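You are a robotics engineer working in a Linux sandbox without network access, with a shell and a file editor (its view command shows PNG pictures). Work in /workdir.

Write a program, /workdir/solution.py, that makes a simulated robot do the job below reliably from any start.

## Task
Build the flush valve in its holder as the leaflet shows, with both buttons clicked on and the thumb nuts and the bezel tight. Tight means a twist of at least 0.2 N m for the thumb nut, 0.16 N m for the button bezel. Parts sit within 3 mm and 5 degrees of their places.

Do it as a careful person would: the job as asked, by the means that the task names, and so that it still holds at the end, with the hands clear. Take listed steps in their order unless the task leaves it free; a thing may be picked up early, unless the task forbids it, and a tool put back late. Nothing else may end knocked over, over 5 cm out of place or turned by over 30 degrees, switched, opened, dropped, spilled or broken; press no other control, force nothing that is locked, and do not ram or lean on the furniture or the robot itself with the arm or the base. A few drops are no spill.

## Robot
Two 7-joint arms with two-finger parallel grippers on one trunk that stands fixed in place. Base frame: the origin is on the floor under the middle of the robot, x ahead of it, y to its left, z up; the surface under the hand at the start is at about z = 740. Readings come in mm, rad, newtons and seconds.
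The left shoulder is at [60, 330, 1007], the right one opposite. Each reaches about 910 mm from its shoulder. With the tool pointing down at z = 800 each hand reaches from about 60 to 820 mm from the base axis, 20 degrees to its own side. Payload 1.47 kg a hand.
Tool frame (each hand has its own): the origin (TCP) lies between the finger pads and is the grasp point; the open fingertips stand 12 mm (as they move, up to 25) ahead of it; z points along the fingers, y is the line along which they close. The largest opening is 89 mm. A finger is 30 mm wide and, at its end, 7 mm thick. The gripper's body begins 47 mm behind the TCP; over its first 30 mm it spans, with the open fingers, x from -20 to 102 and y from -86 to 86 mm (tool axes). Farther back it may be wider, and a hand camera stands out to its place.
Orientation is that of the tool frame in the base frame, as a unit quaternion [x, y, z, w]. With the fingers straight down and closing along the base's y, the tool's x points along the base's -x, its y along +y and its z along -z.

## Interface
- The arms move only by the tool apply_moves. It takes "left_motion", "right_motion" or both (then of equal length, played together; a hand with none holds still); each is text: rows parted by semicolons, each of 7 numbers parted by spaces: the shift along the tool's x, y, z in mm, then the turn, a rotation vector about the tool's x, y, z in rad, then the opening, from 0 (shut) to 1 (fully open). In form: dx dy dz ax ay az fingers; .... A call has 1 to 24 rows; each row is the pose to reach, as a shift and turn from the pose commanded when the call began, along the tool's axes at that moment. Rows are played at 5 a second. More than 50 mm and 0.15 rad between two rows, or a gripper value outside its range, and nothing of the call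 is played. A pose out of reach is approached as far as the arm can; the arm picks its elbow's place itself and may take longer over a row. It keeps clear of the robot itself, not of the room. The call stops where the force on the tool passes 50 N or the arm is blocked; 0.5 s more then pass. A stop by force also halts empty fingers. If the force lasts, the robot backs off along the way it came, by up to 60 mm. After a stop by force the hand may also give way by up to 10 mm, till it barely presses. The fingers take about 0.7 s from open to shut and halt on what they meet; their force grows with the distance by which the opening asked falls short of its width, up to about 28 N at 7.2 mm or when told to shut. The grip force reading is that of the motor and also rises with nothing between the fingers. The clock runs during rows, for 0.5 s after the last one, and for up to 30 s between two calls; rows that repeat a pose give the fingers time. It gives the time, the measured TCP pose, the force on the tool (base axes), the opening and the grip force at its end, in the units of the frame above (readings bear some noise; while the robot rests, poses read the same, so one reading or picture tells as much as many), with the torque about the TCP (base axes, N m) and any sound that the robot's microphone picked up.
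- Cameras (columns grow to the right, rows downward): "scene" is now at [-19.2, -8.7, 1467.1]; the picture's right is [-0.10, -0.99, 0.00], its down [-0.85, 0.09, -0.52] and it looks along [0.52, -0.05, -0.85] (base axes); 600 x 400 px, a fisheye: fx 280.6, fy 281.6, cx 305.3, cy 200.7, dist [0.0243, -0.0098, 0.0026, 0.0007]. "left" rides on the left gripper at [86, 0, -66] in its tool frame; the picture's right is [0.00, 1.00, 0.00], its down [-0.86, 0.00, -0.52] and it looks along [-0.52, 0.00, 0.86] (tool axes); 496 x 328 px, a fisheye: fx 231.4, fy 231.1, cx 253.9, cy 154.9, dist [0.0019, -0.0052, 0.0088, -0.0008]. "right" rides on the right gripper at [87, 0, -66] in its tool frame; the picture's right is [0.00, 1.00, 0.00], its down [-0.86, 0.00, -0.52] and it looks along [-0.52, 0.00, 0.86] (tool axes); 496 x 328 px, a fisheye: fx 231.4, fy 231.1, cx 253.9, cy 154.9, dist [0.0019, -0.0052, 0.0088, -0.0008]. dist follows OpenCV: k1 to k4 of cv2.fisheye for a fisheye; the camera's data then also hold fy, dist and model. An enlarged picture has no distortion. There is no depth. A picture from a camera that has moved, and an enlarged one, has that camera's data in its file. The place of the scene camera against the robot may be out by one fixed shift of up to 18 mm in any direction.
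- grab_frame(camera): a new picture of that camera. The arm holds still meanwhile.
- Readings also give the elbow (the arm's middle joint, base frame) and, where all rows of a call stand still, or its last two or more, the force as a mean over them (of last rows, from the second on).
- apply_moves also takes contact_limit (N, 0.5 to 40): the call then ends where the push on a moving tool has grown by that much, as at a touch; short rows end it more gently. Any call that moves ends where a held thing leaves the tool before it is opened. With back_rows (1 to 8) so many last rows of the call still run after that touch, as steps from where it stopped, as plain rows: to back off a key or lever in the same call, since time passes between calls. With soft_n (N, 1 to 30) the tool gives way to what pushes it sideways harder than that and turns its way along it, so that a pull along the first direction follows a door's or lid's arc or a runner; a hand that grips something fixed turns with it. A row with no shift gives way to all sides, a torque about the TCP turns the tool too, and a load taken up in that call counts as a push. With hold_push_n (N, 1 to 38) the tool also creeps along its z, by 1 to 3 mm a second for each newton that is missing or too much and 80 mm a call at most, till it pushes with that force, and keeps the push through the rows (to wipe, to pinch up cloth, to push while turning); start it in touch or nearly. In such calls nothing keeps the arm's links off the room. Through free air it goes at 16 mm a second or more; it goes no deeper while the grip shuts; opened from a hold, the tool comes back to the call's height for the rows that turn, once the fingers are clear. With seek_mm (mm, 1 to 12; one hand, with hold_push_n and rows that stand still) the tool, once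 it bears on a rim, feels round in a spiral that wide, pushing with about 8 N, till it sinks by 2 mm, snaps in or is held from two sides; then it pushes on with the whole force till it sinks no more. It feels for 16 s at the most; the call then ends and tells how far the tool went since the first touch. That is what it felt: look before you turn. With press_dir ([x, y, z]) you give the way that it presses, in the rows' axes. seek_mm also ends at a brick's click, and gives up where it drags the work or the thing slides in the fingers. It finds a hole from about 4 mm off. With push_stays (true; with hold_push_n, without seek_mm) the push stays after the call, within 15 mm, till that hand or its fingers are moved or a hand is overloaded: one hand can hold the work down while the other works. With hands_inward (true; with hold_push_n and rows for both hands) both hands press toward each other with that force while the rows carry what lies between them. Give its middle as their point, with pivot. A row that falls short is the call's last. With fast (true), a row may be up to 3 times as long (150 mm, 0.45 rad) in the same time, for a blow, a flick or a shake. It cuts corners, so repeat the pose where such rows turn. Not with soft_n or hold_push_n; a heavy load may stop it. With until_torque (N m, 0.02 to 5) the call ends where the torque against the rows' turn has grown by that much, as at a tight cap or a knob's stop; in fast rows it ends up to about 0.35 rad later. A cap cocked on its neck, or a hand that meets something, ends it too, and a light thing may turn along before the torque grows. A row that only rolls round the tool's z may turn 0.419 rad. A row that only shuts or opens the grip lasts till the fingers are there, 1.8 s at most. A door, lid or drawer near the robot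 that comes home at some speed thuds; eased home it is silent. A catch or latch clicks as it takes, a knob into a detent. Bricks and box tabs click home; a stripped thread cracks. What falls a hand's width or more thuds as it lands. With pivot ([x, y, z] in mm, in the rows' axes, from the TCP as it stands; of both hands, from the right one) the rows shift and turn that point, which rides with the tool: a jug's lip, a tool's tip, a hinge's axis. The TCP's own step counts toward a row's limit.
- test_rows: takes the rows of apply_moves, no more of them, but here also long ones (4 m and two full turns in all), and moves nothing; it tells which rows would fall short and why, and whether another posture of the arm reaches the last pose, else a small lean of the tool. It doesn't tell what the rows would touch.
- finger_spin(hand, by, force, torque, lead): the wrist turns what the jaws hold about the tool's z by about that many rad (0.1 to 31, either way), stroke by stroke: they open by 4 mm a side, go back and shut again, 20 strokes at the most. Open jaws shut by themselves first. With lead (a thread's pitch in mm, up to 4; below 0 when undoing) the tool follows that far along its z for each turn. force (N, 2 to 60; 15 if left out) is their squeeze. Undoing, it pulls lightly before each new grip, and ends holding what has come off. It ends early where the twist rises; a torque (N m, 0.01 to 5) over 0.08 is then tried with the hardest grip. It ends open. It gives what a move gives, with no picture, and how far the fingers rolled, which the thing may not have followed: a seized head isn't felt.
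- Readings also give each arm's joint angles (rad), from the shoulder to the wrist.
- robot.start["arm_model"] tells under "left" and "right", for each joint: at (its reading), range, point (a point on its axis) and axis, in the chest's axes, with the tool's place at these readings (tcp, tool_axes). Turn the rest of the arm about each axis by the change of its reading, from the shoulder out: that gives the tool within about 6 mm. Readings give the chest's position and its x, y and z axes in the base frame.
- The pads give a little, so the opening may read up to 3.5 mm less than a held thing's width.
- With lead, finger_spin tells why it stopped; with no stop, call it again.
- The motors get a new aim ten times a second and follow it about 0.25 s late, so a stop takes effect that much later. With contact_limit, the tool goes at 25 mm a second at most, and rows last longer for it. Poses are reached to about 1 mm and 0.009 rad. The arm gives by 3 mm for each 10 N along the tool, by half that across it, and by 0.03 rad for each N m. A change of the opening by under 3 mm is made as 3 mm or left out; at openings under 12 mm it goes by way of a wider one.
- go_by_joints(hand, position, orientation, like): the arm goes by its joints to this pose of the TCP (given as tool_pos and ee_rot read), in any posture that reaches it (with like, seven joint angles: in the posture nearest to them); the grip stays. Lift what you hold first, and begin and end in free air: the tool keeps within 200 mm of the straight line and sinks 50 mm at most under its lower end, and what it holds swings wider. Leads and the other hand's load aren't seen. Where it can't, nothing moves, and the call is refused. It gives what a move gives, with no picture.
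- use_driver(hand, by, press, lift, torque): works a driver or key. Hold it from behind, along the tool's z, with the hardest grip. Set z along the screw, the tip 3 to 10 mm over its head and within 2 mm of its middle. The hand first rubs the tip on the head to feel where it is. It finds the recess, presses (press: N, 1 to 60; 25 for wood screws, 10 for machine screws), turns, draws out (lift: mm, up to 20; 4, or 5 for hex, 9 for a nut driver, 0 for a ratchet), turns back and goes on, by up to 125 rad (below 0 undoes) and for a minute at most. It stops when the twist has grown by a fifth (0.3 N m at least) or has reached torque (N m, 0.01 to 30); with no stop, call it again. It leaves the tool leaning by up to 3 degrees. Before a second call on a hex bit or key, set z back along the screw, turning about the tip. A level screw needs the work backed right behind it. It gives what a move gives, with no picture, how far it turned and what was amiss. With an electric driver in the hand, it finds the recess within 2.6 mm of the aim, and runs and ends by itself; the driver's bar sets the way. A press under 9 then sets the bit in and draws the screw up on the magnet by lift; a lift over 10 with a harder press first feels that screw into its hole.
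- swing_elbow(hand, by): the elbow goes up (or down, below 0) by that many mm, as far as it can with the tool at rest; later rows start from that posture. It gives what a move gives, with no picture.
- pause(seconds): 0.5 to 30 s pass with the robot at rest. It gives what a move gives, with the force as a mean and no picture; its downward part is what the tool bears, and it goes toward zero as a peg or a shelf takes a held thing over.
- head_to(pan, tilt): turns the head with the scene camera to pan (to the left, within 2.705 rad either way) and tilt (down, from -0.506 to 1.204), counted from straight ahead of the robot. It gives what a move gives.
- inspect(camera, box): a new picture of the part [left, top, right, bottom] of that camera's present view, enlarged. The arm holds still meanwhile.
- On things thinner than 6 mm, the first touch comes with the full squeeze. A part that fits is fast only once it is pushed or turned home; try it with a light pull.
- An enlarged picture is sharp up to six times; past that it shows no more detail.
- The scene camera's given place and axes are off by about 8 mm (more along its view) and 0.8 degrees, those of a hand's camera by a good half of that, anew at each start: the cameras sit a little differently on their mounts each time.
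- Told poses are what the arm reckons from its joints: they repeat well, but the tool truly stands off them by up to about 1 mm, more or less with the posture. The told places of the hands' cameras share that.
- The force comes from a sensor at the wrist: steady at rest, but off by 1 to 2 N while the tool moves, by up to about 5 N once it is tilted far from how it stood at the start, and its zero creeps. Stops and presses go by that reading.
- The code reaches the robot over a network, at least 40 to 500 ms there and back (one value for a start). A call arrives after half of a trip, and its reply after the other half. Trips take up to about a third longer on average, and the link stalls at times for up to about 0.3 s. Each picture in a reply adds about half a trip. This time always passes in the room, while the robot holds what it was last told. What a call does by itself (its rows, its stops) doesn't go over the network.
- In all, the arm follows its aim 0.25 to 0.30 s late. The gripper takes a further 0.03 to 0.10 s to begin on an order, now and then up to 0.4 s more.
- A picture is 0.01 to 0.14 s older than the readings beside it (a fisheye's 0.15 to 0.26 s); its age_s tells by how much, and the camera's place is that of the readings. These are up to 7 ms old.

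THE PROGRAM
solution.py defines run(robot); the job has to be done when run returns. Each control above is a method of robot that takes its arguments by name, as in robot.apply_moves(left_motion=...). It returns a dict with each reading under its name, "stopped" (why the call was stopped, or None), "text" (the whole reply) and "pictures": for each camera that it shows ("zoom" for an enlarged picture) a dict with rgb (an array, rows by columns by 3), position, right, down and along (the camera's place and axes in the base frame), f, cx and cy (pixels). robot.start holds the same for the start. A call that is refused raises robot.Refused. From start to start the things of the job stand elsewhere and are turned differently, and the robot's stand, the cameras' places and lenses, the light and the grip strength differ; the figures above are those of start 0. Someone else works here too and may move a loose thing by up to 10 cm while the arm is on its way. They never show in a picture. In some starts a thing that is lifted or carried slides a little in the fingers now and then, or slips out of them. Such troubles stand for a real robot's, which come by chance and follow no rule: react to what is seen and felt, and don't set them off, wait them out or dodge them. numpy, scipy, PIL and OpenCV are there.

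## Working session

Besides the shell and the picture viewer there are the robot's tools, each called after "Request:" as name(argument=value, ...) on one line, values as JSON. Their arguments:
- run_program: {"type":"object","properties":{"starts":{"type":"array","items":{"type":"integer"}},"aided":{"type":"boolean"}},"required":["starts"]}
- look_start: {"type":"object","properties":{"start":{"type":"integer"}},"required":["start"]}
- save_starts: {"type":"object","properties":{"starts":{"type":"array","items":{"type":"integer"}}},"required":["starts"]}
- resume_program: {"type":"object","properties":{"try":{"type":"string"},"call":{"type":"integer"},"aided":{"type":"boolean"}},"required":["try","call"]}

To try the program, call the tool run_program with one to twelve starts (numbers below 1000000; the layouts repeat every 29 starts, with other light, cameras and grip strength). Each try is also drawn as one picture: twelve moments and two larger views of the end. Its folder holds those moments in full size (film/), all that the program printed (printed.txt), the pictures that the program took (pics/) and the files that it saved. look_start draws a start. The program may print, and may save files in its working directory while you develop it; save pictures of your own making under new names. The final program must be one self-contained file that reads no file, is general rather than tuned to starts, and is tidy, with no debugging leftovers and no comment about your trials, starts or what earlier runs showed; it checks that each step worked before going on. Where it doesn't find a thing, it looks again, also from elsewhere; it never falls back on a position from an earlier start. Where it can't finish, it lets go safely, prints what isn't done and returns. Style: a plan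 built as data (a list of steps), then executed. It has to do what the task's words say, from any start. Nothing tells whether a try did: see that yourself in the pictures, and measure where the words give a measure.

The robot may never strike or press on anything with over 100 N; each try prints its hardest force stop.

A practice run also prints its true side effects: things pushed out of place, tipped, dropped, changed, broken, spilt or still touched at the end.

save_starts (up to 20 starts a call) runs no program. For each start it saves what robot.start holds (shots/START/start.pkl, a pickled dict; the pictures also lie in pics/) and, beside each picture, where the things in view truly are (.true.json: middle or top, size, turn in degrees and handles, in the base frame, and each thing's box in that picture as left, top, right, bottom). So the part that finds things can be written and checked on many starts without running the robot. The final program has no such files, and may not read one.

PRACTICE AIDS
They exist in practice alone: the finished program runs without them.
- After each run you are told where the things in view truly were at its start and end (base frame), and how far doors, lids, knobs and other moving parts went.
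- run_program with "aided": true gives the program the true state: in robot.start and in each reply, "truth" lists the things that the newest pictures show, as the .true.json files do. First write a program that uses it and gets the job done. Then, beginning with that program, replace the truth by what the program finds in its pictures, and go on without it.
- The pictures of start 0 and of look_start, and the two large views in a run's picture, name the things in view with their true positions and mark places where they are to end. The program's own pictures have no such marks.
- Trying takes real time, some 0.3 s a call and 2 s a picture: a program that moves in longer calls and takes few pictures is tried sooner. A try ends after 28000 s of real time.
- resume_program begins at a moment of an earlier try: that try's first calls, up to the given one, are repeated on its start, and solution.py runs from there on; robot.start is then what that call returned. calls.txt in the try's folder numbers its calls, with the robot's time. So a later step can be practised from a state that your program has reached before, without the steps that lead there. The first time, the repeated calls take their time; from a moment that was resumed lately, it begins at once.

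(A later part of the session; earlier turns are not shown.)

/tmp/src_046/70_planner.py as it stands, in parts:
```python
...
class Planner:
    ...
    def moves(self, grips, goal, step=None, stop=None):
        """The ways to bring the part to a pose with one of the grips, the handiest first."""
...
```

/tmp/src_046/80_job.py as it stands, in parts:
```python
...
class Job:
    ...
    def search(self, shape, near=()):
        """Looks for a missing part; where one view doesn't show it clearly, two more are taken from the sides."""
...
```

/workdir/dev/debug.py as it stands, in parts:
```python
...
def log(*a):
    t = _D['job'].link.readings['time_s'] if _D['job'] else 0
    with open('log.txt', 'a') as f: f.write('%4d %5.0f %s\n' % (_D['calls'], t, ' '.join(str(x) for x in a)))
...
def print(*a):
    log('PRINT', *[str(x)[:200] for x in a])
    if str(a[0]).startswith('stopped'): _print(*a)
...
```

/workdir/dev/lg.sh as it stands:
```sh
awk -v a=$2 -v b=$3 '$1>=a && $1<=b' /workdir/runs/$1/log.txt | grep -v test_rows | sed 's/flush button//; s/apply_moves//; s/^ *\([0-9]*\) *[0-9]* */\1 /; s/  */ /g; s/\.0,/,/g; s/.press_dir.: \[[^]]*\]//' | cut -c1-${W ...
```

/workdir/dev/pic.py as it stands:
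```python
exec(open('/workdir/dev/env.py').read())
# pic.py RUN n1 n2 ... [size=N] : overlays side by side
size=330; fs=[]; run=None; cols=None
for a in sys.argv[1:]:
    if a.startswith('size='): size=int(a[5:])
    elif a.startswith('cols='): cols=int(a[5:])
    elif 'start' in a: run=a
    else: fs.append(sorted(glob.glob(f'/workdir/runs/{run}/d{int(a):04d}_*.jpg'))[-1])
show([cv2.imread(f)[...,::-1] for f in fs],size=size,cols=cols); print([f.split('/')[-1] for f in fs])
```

```bash
cd /workdir && bash dev/lg.sh 046_start15 135 200 | cut -c1-190; ls runs/046_start15/d01[4-9]* | xargs -n1 basename | tr '\n' ' '; python dev/pic.py 046_start15 $(ls runs/046_start15/d01[4-9]* | sed 's/.*d0\([0-9]*\)_.*/\1/' | head -8) size=330 cols=4; cat dev/src/70_planner.py
```

```text
138 choose left [357.9 -82.2 770.4] h0 t-20.0 w57/71 -> [ 364.6 -157.2 769.8] h-0 t63.0 cost 11.2 STOP 1.2s
142 refresh valve seal [363.2 -85.1 756. ] rot[ 0. 180. -0.] r0.82 truth [363, -85, 748.0] y22.0 t180 z740.0
145 choose right [364.3 -89.4 767.4] h105 t60.0 w57/71 -> [356.3 -75.7 772.4] h120 t25.0 cost 10.8 STOP 3.9s
145 TAKE R60>
149 spot valve seal [362.6 -85.7 756. ] rot[-109.6 -142.8 0. ] r1.00
153 spot valve seal [362.8 -85.6 756. ] rot[109.6 142.8 -0. ] r0.98
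161 held valve seal [358. -80.4 825.7] rot[ 77.1 133. -19.7] r0.42 d [-3.1 -1. 4.3 -0.2 6. 0. ] truth [360, -81, 823.0] y37.0 t145 z797.0
168 choose left [358.9 -80.3 770.4] h-60 t-20.0 w57/71 -> [ 364.6 -157.2 769.8] h-0 t63.0 cost 11.2 STOP 4.4s
171 refresh valve seal [359.5 -84.8 756. ] rot[ 0. 180. -0.] r0.82 truth [360, -84, 748.0] y50.0 t179 z740.0
174 choose right [360.6 -89.1 767.4] h105 t60.0 w57/71 -> [356.3 -75.7 772.4] h120 t25.0 cost 10.8 STOP 3.5s
174 TAKE R60>
178 spot valve seal [359.7 -85.1 756. ] rot[-109.6 -142.8 -0. ] r1.00
182 spot valve seal [359.9 -85.1 756. ] rot[109.6 142.8 -0. ] r1.00
190 held valve seal [356.9 -81.7 824.3] rot[ 76.1 130.6 -21.1] r0.49 d [-4.9 -2.7 5.2 -0.4 3.1 0.1] truth [359, -80, 823.0] y60.0 t145 z794.0
197 choose left [358.9 -80.3 770.4] h-60 t-20.0 w57/71 -> [ 364.6 -157.2 769.8] h-0 t63.0 cost 11.2 STOP 3.5s
200 refresh valve seal [361.4 -84.7 756. ] rot[ -0. 180. 0.] r0.81 truth [361, -84, 748.0] y94.0 t180 z740.0
d0142_refresh.jpg d0149_spot.jpg d0153_spot.jpg d0161_held.jpg d0171_refresh.jpg d0178_spot.jpg d0182_spot.jpg d0190_held.jpg ['d0142_refresh.jpg', 'd0149_spot.jpg', 'd0153_spot.jpg', 'd0161_held.jpg', 'd0171_refresh.jpg', 'd0178_spot.jpg', 'd0182_spot.jpg', 'd0190_held.jpg']


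# ---------------------------------------------------------------- choosing grips and ways

GAP = 7.0  # between each open finger and the part


@dataclass
class Grip:
    arm: Arm
    part: Body
    tool: np.ndarray
    width: float
    opening: float = WIDEST
    cost: float = 0.0


@dataclass
class Move:
    grip: Grip
    release: np.ndarray  # the tool's pose at which the part is let go
    goal: np.ndarray     # the part's pose then
    opening: float
    cost: float
    rise: float          # how far above that pose the straight way down begins
    stop: Body           # the part at rest on the table, unless the move fits it

    @property
    def course(self):
        pick, release = self.grip.tool, self.release
        over_pick, over_release = (self.grip.arm.drawn_in(raised(pose, 140)) for pose in (pick, release))
        return [over_pick, pick, over_pick, over_release, raised(release, self.rise), release]


def handiest(grips):
    """The cheapest grips, and a few for each other arm and tilt."""
    chosen, kinds = [], Counter()
    for grip in sorted(grips, key=lambda grip: grip.cost):
        kind = grip.arm, round(tilt_of(grip.tool))
        kinds[kind] += 1
        if len(chosen) < 80 or kinds[kind] <= 12:
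            chosen.append(grip)
    return chosen


def guises(part):
    """The poses that a part may equally be said to have, as far as they lead to other moves."""
    if part.shape.reversible and abs(part.pose[2, 2]) < 0.3:
        return [part, part.reversed()]
    if not part.shape.period and part.pose[2, 2] < -0.99:
        return [part.moved(part.pose @ turn(z=yaw)) for yaw in range(0, 360, 15)]
    return [part]


def bite(part, tool, width):
    """How far inside their edges both pads meet a part."""
    x, y, z = carry(inv(tool), part.skin).T
    depth = np.minimum(15 - np.abs(x), tip_of(width) - z)
    return min(depth[np.abs(side * y - width / 2) < 2].max(initial=0) for side in ENDS)


class Planner:
    """Chooses, for the table as it is now, where the hands take a part and where they put it."""

    def __init__(self, arms, table, part, thorough=False, setbacks=(), fumbles=()):
        self.arms, self.table, self.part, self.thorough = arms, table, part, thorough
        self.setbacks = setbacks  # the arms and tilts with which this step has already failed
        self.fumbles = fumbles    # the grips that did not take hold
        self.obstacles = table.obstacles(part)
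        self.known = {}

    def awkwardness(self, arm, tool, width):
        """A cost for gripping or letting go at a pose, and how wide to open there; None if it won't do."""
        key = (arm.side, round(width), *np.rint(tool[:3].ravel() * ((100, 100, 100, 5) * 3)).astype(int))
            self.known[key] = None
            tilt, winding = tilt_of(tool), abs(arm.winding(tool))
            spare = min(arm.spare(tool), arm.spare(raised(tool, 50)))
            # A steeply tilted hand is turned aside, or the wrist would be straight and might turn over.
            least, most = 55 * (abs(tilt) > 47 and not self.thorough), 140 if abs(tilt) < 20 else 95
            if (-57 < tilt < 65 and least <= winding < most and SPARE < spare < 430
                    and carry(tool, WRIST.corners)[:, 2].min() > TABLE + 10):
                for opening, price in ((width + 2 * GAP, 0.0), (width + GAP, 1.5)):
                    skin = np.vstack([arm.skin(tool, opening), carry(tool, fingers(round(width)).skin)])
                    room = clearance(skin, self.obstacles, 14)
                    if room > 1.8 and skin[:, 2].min() > TABLE + 1:
                        cost = (abs(tilt) / 15 + (winding / 100) ** 2 + max(0, 25 - spare) / 10
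                                + (14 - room) ** 2 / 40 + price)
                        self.known[key] = cost, opening
                        break

    def fumbled(self, arm, tool):
        return any(grip.arm is arm and norm(untwist(inv(grip.tool) @ tool)) < 14 for grip in self.fumbles)

    def pinches(self, part, height):
        """The headings in which the fingers can close on a part, each with its middle, its width and a cost.

        A part is held most steadily across its flat sides.
        """
        hold, yaw = part.hold, attitude(part.pose)[0]
        skews = {90: 0, 0: 4}
        if not hold.sided:
            skews = dict.fromkeys(range(0, 180, 15), 0)
        elif self.thorough and part.upright:
            skews.update({-10: 6, 10: 6, -20: 7, 20: 7})
        for (skew, cost), turned in product(skews.items(), (0, 180)):
            heading = yaw + skew + turned
            ahead, closing = turn(z=heading)[:3, :2].T
            middle = carry(part.pose, [hold.x, 0, height]) - hold.short * ahead
            extent, lengthwise = (part.corners - middle) @ closing, abs(closing @ part.pose[:3, 2])
            if not hold.sided and lengthwise < 0.1:
                yield heading, middle, hold.width, cost
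            elif hold.sided and not 0.2 < lengthwise < 0.96 and np.ptp(extent) < WIDEST - 2 * GAP:
                yield heading, middle + (extent.max() + extent.min()) / 2 * closing, np.ptp(extent), cost

    def grips(self, part, low=None, steepest=60):
        hold, low = part.hold, low or part.hold.low
        inset = (part.shape.height - low) / 2
        tilts, nudges = (0, 15, 30, 45, 60, -20), [(0, 0)]
        if self.thorough and part is self.part:
            tilts = range(-30, 61, 5)
            nudges = list(product((0, 0.7, 0.3 * np.ptp(part.corners[:, 2])), sorted(range(-15, 16, 3), key=abs)))
        for guise, tilt in product(guises(part), [tilt for tilt in tilts if abs(tilt) <= steepest]):
            for heading, middle, width, cost in self.pinches(guise, low + inset):
                plain = tool_pose(middle, heading, tilt) @ shift(tilt / 15, 0, inset - tip_of(width))
                arms = [arm for arm in self.arms if arm.spare(plain) > -10]
                for lift, slide in nudges:
                    tool = plain @ shift(slide)
                    if hold.floor:
                        tool = raised(tool, max(0, hold.floor + 2 - fingertips(inv(guise.pose) @ tool, width)))
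                    tool = raised(tool, max(0, part.bounds[0][2] + 2 + lift - fingertips(tool, width - hold.gives)))
                    chancy = slide or lift or part.shape is ROD and width > 2 * ROD.hold.width
                    if not arms or chancy and bite(part, tool, width) < 3.5 or part.clearance(carry(tool, PALM)) < 3:
                        continue
                    for arm in arms[:]:
                        rated = not self.fumbled(arm, tool) and self.awkwardness(arm, tool, width)
                        if rated:
                            arms.remove(arm)
                            extra = cost + (tilt < 0) + abs(slide) / 6 + (lift > 1)
                            yield Grip(arm, guise, tool, width, rated[1], rated[0] + extra)

    def moves(self, grips, goal, step=None, stop=None):
        """The ways to bring the part to a pose with one of the grips, the handiest first."""
        spins = abs(attitude(goal)[1]) < 5 and not self.part.shape.period
        goals = [goal @ turn(z=yaw) for yaw in range(0, 360 if spins else 1, 15)]
        rise = step.entry + 10 - step.seat - step.drop if step else 25
        moves = []
        for grip in grips:
            arm, relative = grip.arm, inv(grip.part.pose) @ grip.tool
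            tilt = tilt_of(goal @ relative)
            if abs((goal @ relative)[2, 1]) > 0.1 or step and step.square and abs(tilt) > 5:
                continue
            doubt = 2 * sum(arm is failed and abs(tilt - failed_tilt) < 8 for failed, failed_tilt in self.setbacks)
            for pose in goals:
                release = pose @ relative
                swing = abs(arm.winding(release) - arm.winding(grip.tool))
                rated = (arm.spare(raised(release, rise)) > SPARE and (swing < 70 or tilt_of(grip.tool) < 50)
                         and self.awkwardness(arm, release, grip.width))
                if rated:
                    cost = grip.cost + rated[0] + doubt + swing / 200
                    moves.append(Move(grip, release, pose, rated[1], cost, rise, stop))
        return sorted(moves, key=lambda move: move.cost)

    @cached_property
    def spots(self):
        return self.table.free_spots(self.part)

    def stops(self, tilt, yaw, turned=False):
        """Poses in which the part could be put down."""
        shape = self.part.shape
        tilt = shape.rest_near(tilt)
        if shape is ROD and not tilt:
            yield from (Body(ROD, shift(*slot)) for slot in self.table.slots()
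                        if all(norm(slot - rod.origin) > 10 for rod in self.table.of(ROD)))
            return
        for by in sorted(range(180, -180, -30), key=abs) if shape.period or tilt % 180 or turned else [0]:
            for spot in self.spots:
                stop = Body(shape, shift(*spot) @ shape.resting(yaw + by, tilt))
                if clearance(stop.skin, self.obstacles) > 20:
                    yield stop

    def routes(self, part, step, stops, dearest=np.inf):
        """The first moves of ways to fit the part that put it down so many times in between.

        For a part that is upside down and can lie on its side, the way ends there.
        """
        tilt, shape = attitude(part.pose)[1], part.shape
        capsized = abs(tilt) > 170 and len(shape.rests) > 2
        if stops == 0 and part.upright:
            grips = handiest(self.grips(part, step.low, 0 if step.square else 45))
            yield from self.moves(grips, raised(self.table.frame @ step.place, step.drop), step)[::4]
        if stops == 0 and not capsized:
            return
        grips = handiest(self.grips(part))
        stood_up = stops == 1 and not capsized
        leans = shape.leans if stood_up and not part.upright else [0]
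        rest = (0, step.yaw) if stood_up else (tilt if stops else 115, 0)
        for stop, lean in product(self.stops(*rest, turned=any(leans)), leans) if grips else ():
            moves = self.moves(grips, raised(stop.pose @ shape.tipped(lean), 1.0), stop=stop)
            if moves and (stops == 0 or any(onward.cost < dearest
                                            for onward in islice(self.routes(stop, step, stops - 1), 1))):
                yield from moves[:2]

    def options(self, step):
        """Moves towards fitting the part; a stop on the table is preferred to a very awkward direct move."""
        direct = list(islice(self.routes(self.part, step, 0), 10))
        if direct and self.part.upright and direct[0].cost > 9:
            yield from islice(self.routes(self.part, step, 1, direct[0].cost - 3), 6)
        yield from direct
        for stops in (1, 2):
            yield from islice(self.routes(self.part, step, stops), 10)

    def shunts(self, grips=None):
        """Moves that only take the part to a roomy place."""
        grips = grips or handiest(self.grips(self.part))
        yaw, tilt = attitude(self.part.pose)
        for stop in self.stops(tilt, yaw) if grips else ():
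            yield from self.moves(grips, raised(stop.pose, 1.0), stop=stop)[:2]

    def drags(self):
        """Arms, poses in which their fingertips bear on top of the part, and shifts after which it can be gripped."""
        part, touches, shares = self.part, [], (0.1, 0.25, 0.5, 0.75, 1)
        top = max(part.skin, key=lambda point: point[2] - 0.3 * norm((point - part.middle)[:2]))[2]
        for arm, heading, (tilt, slide) in product(self.arms, attitude(part.pose)[0] + np.arange(0, 360, 30),
                                                   ((0, 0), (0, 14), (0, -14), (15, 15), (30, 15), (45, 15))):
            tool = tool_pose((*part.middle[:2], top), heading, tilt) @ shift(slide, 0, -tip_of(GAP))
            rated = self.awkwardness(arm, tool, 0)
            if rated:
                touches.append((rated[0] + abs(slide) / 4 + 4 * abs(tool[:3, 1] @ part.pose[:3, 2]), arm, tool))
        touches.sort(key=lambda touch: touch[0])
        tightest = min(clearance(part.skin, self.obstacles), 3) - 1
        for length in (35, 70, 120) if touches else ():
            ways = self.table.on_top(part.middle + levels(disc(length)[::4], [0]), 55) - part.middle
            rooms = [[clearance(part.skin + share * way, self.obstacles) for share in shares] for way in ways]
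            for room, way in sorted(zip(rooms, ways), key=lambda option: -sum(option[0])):
                if min(room) > tightest and any(self.grips(part.moved(shift(*way) @ part.pose))):
                    yield from ((arm, tool, shift(*way)) for _, arm, tool in touches[:8]
                                if all(self.awkwardness(arm, shift(*share * way) @ tool, 0) for share in shares))


def flight(arm, start, end, obstacles, opening, load=None):
    """Waypoints up, across and down, at the least height that keeps well clear of everything."""
    best, most = None, -np.inf
    lowest = min(start[2, 3], end[2, 3])
    for pull in (0, 120):
        for height in (lowest, *np.arange(lowest + 15, 1080, 15)):
            first, last = (arm.drawn_in(raised(pose, max(0, height - pose[2, 3]))) for pose in (start, end))
            corners = [first, last]
            if pull:
                corners[1:1] = [shift(*pull * unit(arm.shoulder[:2] - pose[:2, 3])) @ pose for pose in corners]
            room = 22.0
            for pose in arm.way(corners[1:], 25, 12, start=first):
                points = arm.skin(pose, opening)
                if load:
                    points = np.vstack([points, carry(pose @ load.pose, load.shape.skin)])
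                room = min(clearance(points, obstacles, room), points[:, 2].min() - TABLE)
                if room < most:
                    break
            if room > most + 1:
                best, most = corners, room
            if most > 21:
                return best
    if most < 3:
        raise Trouble(f'the {arm.side} arm has no clear way')
    return best


def outlooks(arm, point, height, obstacles, winding=0):
    """Poses at about a height from which the hand's camera sees a point, the handiest first."""
    options = []
    for turned, tilt, back, higher in product(range(-120, 121, 30), (0, 15, 30, 45), range(0, 201, 50), (0, 90)):
        place = np.r_[point[:2] + back * unit(arm.shoulder[:2] - point[:2]), height + higher]
        pose = tool_pose(place, arm.bearing(place) + turned, tilt)
        seen = unit(carry(inv(pose @ arm.mount), point))
        if SPARE < arm.spare(pose) < 430 and abs(seen[0]) < 0.4 and -0.33 < seen[1] < 0.2:
            options.append((abs(turned - winding) / 30 + tilt / 25 + back / 100 + higher / 20, pose))
    for _, pose in sorted(options, key=lambda option: option[0]):
        if clearance(arm.skin(pose, WIDEST), obstacles) > 22:
            yield pose
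```

View /tmp/t.png

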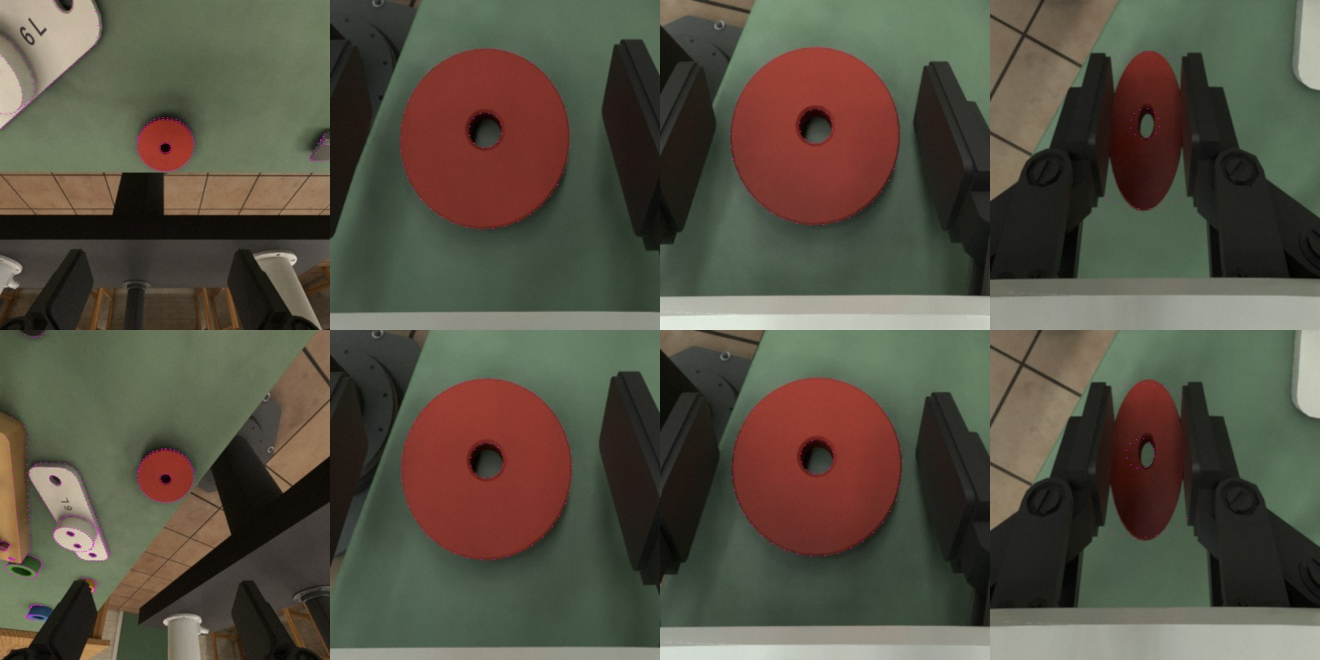

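```bash
cd /workdir && cat > dev/slips.py <<'EOF'
import glob,re,sys
tot=0
for f in sorted(sum((glob.glob(f'/workdir/runs/{a}*/log.txt') for a in sys.argv[1:]),[])):
    L=open(f).read().split('\n'); r=f.split('/')[-2]; drops={l[:4] for l in L if ' DROP ' in l}
    takes=sum(' TAKE' in l for l in L); tot+=takes
    try: M=open(f.replace('log.txt','moves.txt')).read().split('\n')
    except: continue
    for l in L:
        if 'slipped' in l and l[:4] not in drops and 'PRINT' in l:
            i=[k for k,m in enumerate(M) if m[:4]==l[:4]]
            if not i: continue
            k=i[0]; g=lambda m:re.sub(r'\s+',' ',re.search(r'got \[(.*?)\]',m).group(1))
            print(r,l[:4],l.split('the ')[-2][:14],M[k].split()[2],'|',g(M[k-1]),'->',g(M[k]),re.search(r'w\S+',M[k-1]).group(0),'feel' if 'contact' in M[k] else '')
print(tot,'takes')
EOF
python dev/slips.py 03 04
```

```text
030_start5   65 valve seal has n13 | 529.5 478.4 953.4 -> 549.4 362.8 954.1 w19.6/12.0 
034_start3   99 overflow tube  n6 | 659.7 176.7 918.7 -> 544.5 150.2 964.7 w27.6/20.0 
034_start4  642 small flush bu n14 |  529.2 -407.8 821.9 ->  478.5 -165.2 835.3 w41.2/33.1 
034_start5  167 float collar h n4 | 758.9 367.6 816.9 -> 746.5 367.3 950.7 w36.8/29.7 
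034_start9   85 valve seal has n3 | 648.6 303. 778.3 -> 649. 303. 818.1 w18.9/12.0 
034_start9  695 small flush bu n9 | 533.1 128.1 842.3 -> 533. 129.8 799.4 w41.1/33.1 feel
034_start9  779 small flush bu n10 | 694.6 165. 998.  ->  535. 56. 1002.7 w41.1/33.1 
038_start4  815 small flush bu n9 | 436. 74.2 843.7 -> 435.8 74.4 817.6 w41.2/33.1 feel
039_start9  725 small flush bu n22 | 514.6 172. 813.3 -> 521.1 123.2 823.6 w39.3/33.1 
040_start12   99 overflow tube  n3 | 770.8 27.8 848.4 -> 770.9 27.2 888.3 w27.5/20.0 
040_start12  698 small flush bu n27 |  409.5 -317.1 815.8 -> 441.2 -57.1 838.7 w41.1/33.1 
040_start12  812 button bezel h n11 |  751.9 -270.4 930.8 ->  681.3 -148.8 963.4 w56.1/48.5 
040_start12 1092 button bezel h n3 | 432.4 -3.2 786.1 -> 432.6 -2.7 826.5 w56.1/48.5 
040_start15  167 float collar h n3 | 715.7 55.1 815.  -> 704.9 60.4 904.8 w37.3/29.7 
040_start16  314 column spacer  n11 |  594.9 -272.6 899.2 ->  594.6 -53.1 1005.8 w25.7/18.0 
040_start16  378 column spacer  n3 | 466.9 109.9 776.  -> 466.9 110. 816.4 w25.7/18.0 
040_start16 1041 button bezel h n9 | 804.5 3.7 783.2 -> 803.7 4.3 852.  w56.7/48.5 
041_start4   63 large flush bu n4 | 591.7 -83.7 824.3 -> 591.9 -83.9 959.7 w41.6/33.9 
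043_start11  355 thumb nut has  n3 | 731.5 120.7 817.4 -> 731.8 120.4 840.9 w25.5/17.4 
043_start11  400 thumb nut has  n3 | 744.7 102.1 818.7 -> 728.7 120.8 842.7 w26.1/17.4 
043_start11 1143 column spacer  n4 | 586.2 368.6 899.2 ->  586.7 368.6 1019.  w24.9/18.0 
043_start15  398 push rod has s n9 |  514.4 -216.6 1007.1 ->  542.3 11.4 1006.6 w8.1/0.0 
043_start4   90 column spacer  n9 | 714.3 -54.3 898.2 -> 648.7 35.2 978.5 w25.6/18.0 
043_start4  264 valve bridge h n4 | 480.3 30.5 823.  -> 480. 30.9 920.7 w48.0/40.0 
044_start1  755 button bezel h n3 | 525. -53.2 787.4 -> 524.8 -52.8 827.2 w56.2/48.5 
044_start19  636 small flush bu n12 |  552. -194.2 896.4 -> 437.7 -21.5 851.8 w24.2/16.0 
044_start3  350 valve bridge h n4 | 429.6 264. 824.7 -> 428.8 264.3 943.8 w48.0/40.0 
044_start5  827 small flush bu n10 | 594.3 120.8 998.6 -> 434.6 38. 942.  w17.6/8.7 
044_start9  592 push rod has s n5 |  664.2 -113.4 841.8 ->  650.9 -104.3 1007.3 w7.7/0.0 
044_start9  753 small flush bu n3 | 865.8 -79.9 778.5 -> 866.2 -80.1 818.3 w41.1/33.1 
046_start12  573 valve seal has n16 | 478.5 347.5 815.8 -> 423.3 -54.1 835.9 w27.2/19.8 
046_start12  738 valve bridge h n4 | 435.3 6.2 824.4 -> 435. 6.5 944.4 w47.9/40.0 
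046_start16  577 valve seal has n9 | 438.9 71.7 815.7 -> 435.6 62.6 832.3 w27.3/19.8 
046_start2  120 valve seal has n3 | 602.2 2.9 863.3 -> 602.6 3. 871.3 w16.3/12.0 
046_start2  195 valve seal has n3 | 600.9 2.7 863.6 -> 600.2 2.4 871.  w16.3/12.0 
1294 takes
```

```bash
cd /workdir && bash dev/lg.sh 046_start10 1015 1100 | cut -c1-170; bash dev/lg.sh 046_start2 1045 1125 | cut -c1-170; bash dev/lg.sh 046_start0 1262 1335 | cut -c1-330 | grep -v spot; grep -E "^12(5[5-9]|[6-8].)" runs/046_start0/moves.txt | sed 's/aim.*got//; s/F\[.*\] w/w/; s/  */ /g' | cut -c1-150
```

```text
1017 doubt -8.32
1017 refresh None
1017 PRINT examine none [ 563.9 -340.4 749. ]
1022 doubt -8.56
1022 refresh None
1023 choose right [ 473.3 -293.4 766.1] h57 t0.0 w38/52 -> [409.1 227.8 767.1] h90 t0.0 cost 2.5 STOP 3.4s
1026 doubt -8.57
1026 refresh None
1026 SEARCH push rod
1030 doubt -8.85
1030 refresh None
1034 doubt -9.40
1034 refresh None
1039 doubt -9.81
1039 refresh None
1039 PRINT examine none [ 473.3 -293.4 744. ]
1048 survey clues [array([ 730., -160.]), array([ 570., -320.])]
1052 refresh None
1056 refresh None
1061 refresh None
1061 PRINT examine none [ 730. -160. 755.]
1065 doubt -10.70
1065 refresh None
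1069 doubt -11.95
1069 refresh None
1074 doubt -12.46
1074 refresh None
1074 PRINT examine none [ 570. -320. 755.]
1078 doubt -13.22
1078 refresh None
1082 doubt -14.37
1082 refresh None
1087 doubt -14.51
1087 refresh None
1087 PRINT examine none [ 564.3 -340.4 749. ]
1092 doubt -15.00
1092 refresh None
1093 choose right [ 478.8 -286.9 766.1] h51 t0.0 w38/52 -> [409.1 227.8 767.1] h90 t-0.0 cost 2.4 STOP 3.1s
1096 doubt -15.03
1096 refresh None
1096 SEARCH push rod
1100 doubt -15.35
1100 refresh None
1047 doubt -5.15
1047 refresh None
1047 PRINT examine [497.2 -17.5 757.5] t176 r0.79
1047 truth [466, 98, 755.0] y59.0 t0 z740.0
1050 choose left [463.2 -75. 764.4] h60 t0.0 w51/65 -> [344.5 198.3 767.9] h-0 t-3.8 cost 5.8 STOP 10.9s
1053 doubt -5.57
1053 refresh valve bridge [495.2 -18.7 772.9] rot[-87.3 152.1 -0.8] r0.95 truth [466, 98, 755.0] y59.0 t0 z740.0
1054 choose left [462.2 -75.5 764.4] h60 t0.0 w51/65 -> [344.5 198.3 767.9] h-0 t-3.8 cost 5.8 STOP 3.2s
1054 TAKE L0>
1058 spot valve bridge [495.1 -18.8 772.9] rot[-87.3 152. -0.8] r0.99
1062 spot valve bridge [494.6 -19.3 772.9] rot[-87.2 152.1 -0.8] r0.93
1069 held valve bridge [411. 197.9 842.3] rot[ -0.8 -179.8 -0.9] r0.92 d [-0.1 -0.4 -0.1 0.4 0.2 0.4] truth [466, 98, 755.0] y59.0 t0 z740.0
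1081 choose left [344.7 198.1 764.6] h0 t0.0 w50/64 -> [344.7 198.1 765.6] h-0 t0.0 cost 4.1 STOP 9.1s
1084 refresh valve bridge [412.2 197.3 771. ] rot[ -0.4 180. -0. ] r0.97 truth [466, 98, 755.0] y59.0 t0 z740.0
1092 choose left [346.2 197. 764.6] h0 t0.0 w50/64 -> [344.7 198.1 765.6] h0 t-0.0 cost 4.1 STOP 8.9s
1092 TAKE L0>
1096 spot valve bridge [411.7 197.1 771. ] rot[ -0.4 180. -0. ] r0.93
1100 spot valve bridge [411.2 197.4 771. ] rot[ -0.4 180. 0. ] r0.92
1107 held valve bridge [410.6 197.8 842. ] rot[ 0.4 179.9 0.1] r0.92 d [ 0.4 0.1 -0.2 0. 0.2 0.5] truth [466, 98, 755.0] y59.0 t0 z740.0
1119 choose left [344.7 198.1 764.6] h0 t0.0 w50/64 -> [344.7 198.1 765.6] h-0 t0.0 cost 4.1 STOP 8.2s
1122 refresh valve bridge [411.2 197.6 771. ] rot[ 0.2 180. 0. ] r1.00 truth [466, 98, 755.0] y59.0 t0 z740.0
1262 {'contact_limit': 4} | [460.8, 224, 765.5] F [-0.2, -1.1, 1.1] w 38.0 stopped in row 18 (left hand): TOUCH's l []
1265 choose right [ 566.2 -314.5 792.8] h0 t0.0 w8/22 -> [595. 11.9 938.3] h30 t-0.0 cost 3.9 FINAL 1.9s
1269 doubt -12.71
1269 refresh push rod [ 564.1 -313.9 744. ] rot[ 0. -0. -0.] r0.79 truth [565, -314, 763.0] y-90.0 t0 z744.0
1272 choose right [ 564.1 -313.9 792.8] h-0 t0.0 w8/22 -> [595. 11.9 938.3] h30 t-0.0 cost 3.9 FINAL 3.3s
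1272 TAKE R0
1282 PRINT put a push rod into the bridge: the right arm could not carry the push rod from this posture
1283 SEARCH push rod
1287 doubt -13.75
1287 refresh None
1290 choose right [ 564.6 -313.9 792.8] h15 t0.0 w8/22 -> [595. 11.9 938.3] h45 t-0.0 cost 5.9 FINAL 3.4s
1293 doubt -14.47
1293 refresh push rod [ 564.4 -313.6 744. ] rot[0. 0. 0.] r0.84 truth [565, -314, 763.0] y-90.0 t0 z744.0
1296 choose right [ 564.4 -313.6 792.8] h15 t0.0 w8/22 -> [595. 11.9 938.3] h45 t-0.0 cost 5.9 FINAL 3.5s
1296 TAKE R0
1306 PRINT put a push rod into the bridge: the right arm could not carry the push rod from this posture
1307 SEARCH push rod
1311 doubt -15.57
1311 refresh None
1312 choose right [ 560.8 -314.1 792.4] h0 t15.0 w8/22 -> [591.8 10. 937.9] h30 t15.0 cost 6.5 FINAL 1.6s
1315 doubt -16.75
1315 refresh push rod [ 563.9 -313.8 744. ] rot[ 0. -0. 0.] r0.87 truth [565, -314, 763.0] y-90.0 t0 z744.0
1316 choose right [ 560.3 -313.8 792.4] h0 t15.0 w8/22 -> [591.8 10. 937.9] h30 t15.0 cost 6.5 FINAL 1.7s
1316 TAKE R15
1333 held push rod [593.3 12.3 941. ] rot[ 0.5 0.1 30.5] r0.90 d [-0.5 -0.1 0.3 0.5 -0.1 0. ] truth [593, 13, 958.0] y-59.0 t0 z939.0
1333 sight valve bridge [ 1.3 -0.2 0.7] yaw -0.3 sup 0.94
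1255 l n3 [503.6 -76.1 774.2] h196 t-0.1 w38.0/30.0 [ 0.7 0.7 0. 1.7 0. 0.8 -2.1]
1256 l n3 [504.1 -76. 814.1] h196 t-0.1 w38.0/30.0 [ 0.7 0.6 0. 1.7 -0. 0.9 -2.1]
1257 l n1 [504. -76. 829.3] h196 t-0.1 w38.0/30.0 [ 0.7 0.6 0. 1.6 -0. 0.9 -2.1]
1258 l n13 [459.3 223.2 835.5] h270 t0.0 w38.0/30.0 [ 0.6 0. -0.3 2.4 0. 0.7 -1.3]
1261 l n9 [460.8 223.9 790.9] h270 t0.0 w38.0/30.0 {'contact_limit': 6.0}[ 0.6 0.1 -0.3 2.5 0.1 0.5 -1.4]
1262 l n18 [460.8 224. 765.5] h270 t0.0 w38.0/30.0 {'contact_limit': 4}[ 0.6 0.2 -0.3 2.5 0.2 0.5 -1.4]
1263 l n1 [460.8 224. 765.5] h270 t0.0 w52.0/52.0 [ 0.6 0.2 -0.3 2.5 0.2 0.5 -1.4]
1264 l n3 [459.9 224. 816.3] h270 t-0.1 w52.0/52.0 [ 0.6 0.1 -0.3 2.4 0. 0.6 -1.3]
1266 l n18 [ 300.9 401.6 1099.1] h16 t-0.3 w52.0/52.0 [ 0. -0.8 -0.2 2.3 -0.1 1.6 0.2]
1267 r n11 [ 565.8 -314.2 912.5] h0 t-0.2 w88.7/88.7 [ 2.1 -0.4 -1.9 2. -0.5 1.1 0.4]
1271 r n11 [ 299.9 -398.8 1099.2] h-17 t0.2 w88.7/88.7 [ 0.7 -1. -0.5 2.3 -0.4 1.8 0.6]
1273 r n12 [ 563.3 -314.6 853.5] h-0 t-0.1 w22.0/22.0 [ 2.2 -0.5 -2.1 2. -0.6 0.9 0.4]
1274 r n1 [ 563.8 -313.6 819.1] h0 t-0.1 w22.0/22.0 [ 2.2 -0.6 -2.1 2.1 -0.6 0.9 0.5]
1277 r n1 [ 563.8 -313.6 819.1] h0 t-0.1 w22.0/22.0 [ 2.2 -0.6 -2.1 2.1 -0.6 0.9 0.5]
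1278 r n7 [ 563.9 -312.9 792.5] h0 t-0.1 w22.0/22.0 {'contact_limit': 6.0}[ 2.3 -0.6 -2.2 2.1 -0.7 0.8 0.5]
1281 r n1 [ 565.2 -314.5 793. ] h0 t-0.1 w22.0/22.0 [ 2.3 -0.6 -2.2 2.1 -0.7 0.8 0.5]
1283 r n9 [ 564.8 -314.6 923.3] h0 t-0.0 w22.0/22.0 [ 2.1 -0.4 -1.9 2. -0.4 1.1 0.3]
1285 r n4 [ 564.1 -314.1 984.6] h2 t0.2 w88.7/88.7 [ 2. -0.3 -1.8 1.9 -0.3 1.2 0.3]
1289 r n10 [ 300.7 -400.6 1100.7] h-16 t-0.1 w88.7/88.7 [ 0.7 -1. -0.5 2.3 -0.4 1.8 0.6]
```

```bash
cd /workdir && bash dev/lg.sh 046_start10 1100 2092 | grep -v -E "doubt|refresh None|examine none|spot|clues" | cut -c1-150 | tail -32; python dev/pic.py 046_start10 977 982 987 991 1022 1026 size=420 cols=3;  bash dev/lg.sh 046_start10 960 992 | grep -v doubt | cut -c1-150
```

```text
1513 choose right [ 472.5 -294.6 766.1] h55 t0.0 w38/52 -> [409.1 227.8 767.1] h90 t0.0 cost 2.4 STOP 2.0s
1516 PRINT put a push rod into the bridge: the push rod is not found where it seemed to be
1517 SEARCH push rod
1571 choose right [ 476.7 -291.3 766.1] h68 t0.0 w38/52 -> [409.1 227.8 767.1] h90 t0.0 cost 4.6 STOP 2.2s
1574 SEARCH push rod
1641 choose right [ 460.1 -272.2 767.4] h-68 t60.0 w8/22 -> [ 586.5 -322.7 789.4] h-15 t-30.0 cost 16.1 STOP 1.3s
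1645 SEARCH push rod
1712 choose right [ 478.3 -286.2 766.1] h48 t0.0 w38/52 -> [409.1 227.8 767.1] h90 t-0.0 cost 4.3 STOP 2.1s
1715 SEARCH push rod
1782 choose right [ 473.5 -293.1 766.1] h49 t0.0 w38/52 -> [409.1 227.8 767.1] h90 t0.0 cost 4.3 STOP 2.0s
1785 SEARCH push rod
1852 choose right [ 474.5 -290.9 766.1] h53 t0.0 w38/52 -> [409.1 227.8 767.1] h90 t-0.0 cost 4.4 STOP 2.4s
1855 SEARCH push rod
1922 choose right [ 481.9 -287. 766.1] h50 t0.0 w38/52 -> [409.1 227.8 767.1] h90 t-0.0 cost 4.5 STOP 2.2s
1925 SEARCH push rod
1992 choose right [ 474.2 -294.5 766.1] h56 t0.0 w38/52 -> [409.1 227.8 767.1] h90 t0.0 cost 4.5 STOP 2.5s
1995 SEARCH push rod
2057 PRINT examine [ 584.2 -133.3 904.3] t1 r0.86
2057 truth [565, -316, 763.0] y-90.0 t0 z744.0
2058 choose right [ 580.9 -134.7 933.8] h26 t15.0 w8/22 -> [590.9 -40.4 937.9] h30 t15.5 cost 5.7 FINAL 3.7s
2061 refresh push rod [ 583.8 -133.2 885.3] rot[-0.3 0.5 55.7] r0.94 truth [565, -316, 763.0] y-90.0 t0 z744.0
2062 choose right [ 580.7 -134.6 933.8] h26 t15.0 w8/22 -> [590.9 -40.4 937.9] h30 t15.5 cost 5.7 FINAL 2.1s
2062 TAKE R15
2078 held push rod [593.5 -38.4 941.6] rot[ 0.5 -0.8 59.7] r0.90 d [0.5 0. 0.1 0.3 0.4 0. ] truth [565, -316, 763.0] y-90.0 t0 z744.0
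2078 sight valve bridge [1.4 1. 0.3] yaw -0.5 sup 0.96
2082 held push rod [595.7 -38.5 911.6] rot[ 0.2 -0.1 59.6] r0.88 d [-0.4 0.2 0.2 0.3 0.2 0. ] truth [565, -316, 763.0] y-90.0 t0 z744.0
2082 sight valve bridge [1.3 0.8 0.7] yaw -0.5 sup 0.96
2085 slide True err [0.2 0.4 0.4] bottom [594.9 -37.1 889.2] F [-0.5, 0.1, 1.4]
2089 seat -0.4 push rod [594.6 -37.6 887.6] rot[-0. 0.2 0. ] r0.80 truth [565, -316, 763.0] y-90.0 t0 z744.0
2089 PRINT done: put a push rod into the bridge
2090 STEP 16 put a push rod into the bridge real 2526
2091 choose right [ 564.9 -364.8 792.8] h15 t0.0 w8/22 -> [594.2 -62.5 938.3] h90 t-0.0 cost 2.7 FINAL 0.7s
961 DROP rod -3,-18,213 -> ?
961 PRINT put a push rod into the bridge: the push rod has slipped out of the fingers
969 seat None push rod [594.1 -38.5 888. ] rot[0. 0. 0.] r0.00 truth [565, -316, 763.0] y-90.0 t0 z744.0
969 SEARCH push rod
978 survey clues [array([ 730., -160.]), array([ 570., -320.])]
982 refresh None
986 refresh None
991 refresh None
991 PRINT examine none [ 730. -160. 755.]Traceback (most recent call last):
  File "/workdir/dev/pic.py", line 8, in <module>
    else: fs.append(sorted(glob.glob(f'/workdir/runs/{run}/d{int(a):04d}_*.jpg'))[-1])
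                    ~~~~~~~~~~~~~~~~~~~~~~~~~~~~~~~~~~~~~~~~~~~~~~~~~~~~~~~~~~~~~^^^^
IndexError: list index out of range
```

View /tmp/t.png

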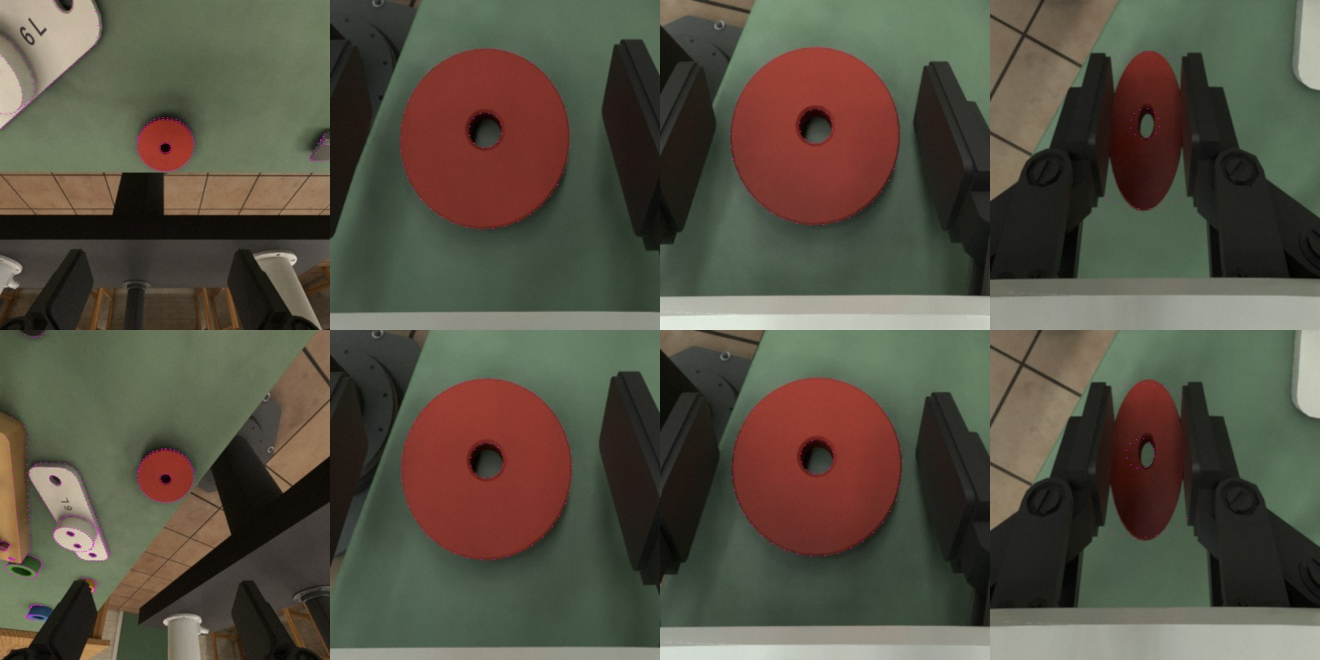

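```bash
cd /workdir && cat > /tmp/j.py <<'EOF'
import glob,re,numpy as np
from collections import Counter
C=Counter();N=Counter()
for f in glob.glob('/workdir/runs/04[3456]*/moves.txt'):
    last={}
    for l in open(f):
        s=l.split()[1]; p=np.array(re.search(r'got \[(.*?)\]',l).group(1).split(),float); j=np.array(l[l.rindex('[')+1:l.rindex(']')].split(),float)
        if s in last and abs(last[s][0][2]-1100)<5 and abs(last[s][0][0]-300)<5:
            k=round(last[s][1][0],1); N[k]+=1; C[k]+=(np.abs(j-(0.2, -0.8, -0.3, 2.3, -0.2, 1.6, 0.3))[[0,2,4,5]]>1.6).any()
        last[s]=p,j
print([(float(k),int(C[k]),N[k]) for k in sorted(N)])
EOF
python /tmp/j.py; grep -E "^(1282|1306|1659)" runs/046_start0/log.txt | cut -c1-500; grep -h "could not carry" runs/04[456]*/log.txt | grep -v seal | wc -l;  bash dev/lg.sh 046_start2 1084 1092 | cut -c1-330; grep -E "^10(8[5-9]|9[0-2])" runs/046_start2/log.txt | cut -c80-300
```

```text
[(-2.5, 1, 5), (-2.4, 0, 4), (-2.3, 0, 6), (-2.2, 0, 7), (-2.1, 1, 5), (-2.0, 0, 1), (-1.9, 0, 1), (-1.8, 2, 3), (-1.5, 0, 1), (-1.2, 4, 4), (-1.1, 3, 3), (-1.0, 15, 26), (-0.9, 7, 14), (-0.8, 15, 31), (-0.7, 4, 25), (-0.6, 2, 25), (-0.5, 2, 26), (-0.4, 0, 32), (-0.3, 0, 42), (-0.2, 0, 36), (-0.1, 1, 49), (-0.0, 1, 42), (0.1, 2, 40), (0.2, 4, 51), (0.3, 2, 37), (0.4, 0, 45), (0.5, 1, 31), (0.6, 2, 29), (0.7, 3, 15), (0.8, 4, 17), (0.9, 2, 22), (1.0, 3, 5), (1.1, 5, 7), (1.2, 1, 3), (1.3, 2, 3), (1.4, 1, 2), (2.0, 0, 3), (2.1, 1, 2), (2.2, 0, 2), (2.3, 0, 7)]
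1282  2165     test_rows {} | None F None w None  ['right hand would fall short: row 3, 4 (row 3: joint 1 at its end (1 is at the shoulder); short by 31.0 mm and 0.052 rad; another posture of the arm re']
1282  2165 PRINT put a push rod into the bridge: the right arm could not carry the push rod from this posture
1306  2198     test_rows {} | None F None w None  ['right hand would fall short: row 3, 4 (row 3: joint 1 at its end (1 is at the shoulder); short by 34.0 mm and 0.052 rad; another posture of the arm re']
1306  2198 PRINT put a push rod into the bridge: the right arm could not carry the push rod from this posture
1659  2720     test_rows {} | None F None w None  ['right hand would fall short: row 3, 4 (row 3: joint 1 at its end (1 is at the shoulder); short by 41.0 mm and 0.052 rad; another posture of the arm re']
1659  2720 PRINT put the bezel over the buttons: the right arm could not carry the button bezel from this posture
3
1084 refresh valve bridge [412.2 197.3 771. ] rot[ -0.4 180. -0. ] r0.97 truth [466, 98, 755.0] y59.0 t0 z740.0
1092 choose left [346.2 197. 764.6] h0 t0.0 w50/64 -> [344.7 198.1 765.6] h0 t-0.0 cost 4.1 STOP 8.9s
1092 TAKE L0>
: row 3, 6, 7, 8, 9, 10 (row 3: the arm would meet the other arm; short by 55.0 mm and 0.087 rad; another posture of the ar']
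: row 3, 4, 5 (row 3: the arm would meet the other arm; short by 12.0 mm and 0.017 rad; another posture of the arm reaches ']
: row 3, 4, 5 (row 3: the arm would meet the other arm; short by 12.0 mm and 0.017 rad; another posture of the arm reaches ']
: row 3, 4, 5 (row 3: the arm would meet the other arm; short by 12.0 mm and 0.017 rad; another posture of the arm reaches ']
: row 3, 4, 5 (row 3: the arm would meet the other arm; short by 12.0 mm and 0.017 rad; another posture of the arm reaches ']
: row 3, 4, 5 (row 3: the arm would meet the other arm; short by 12.0 mm and 0.017 rad; another posture of the arm reaches ']
.6] h0 t-0.0 cost 4.1 STOP 8.9s
```

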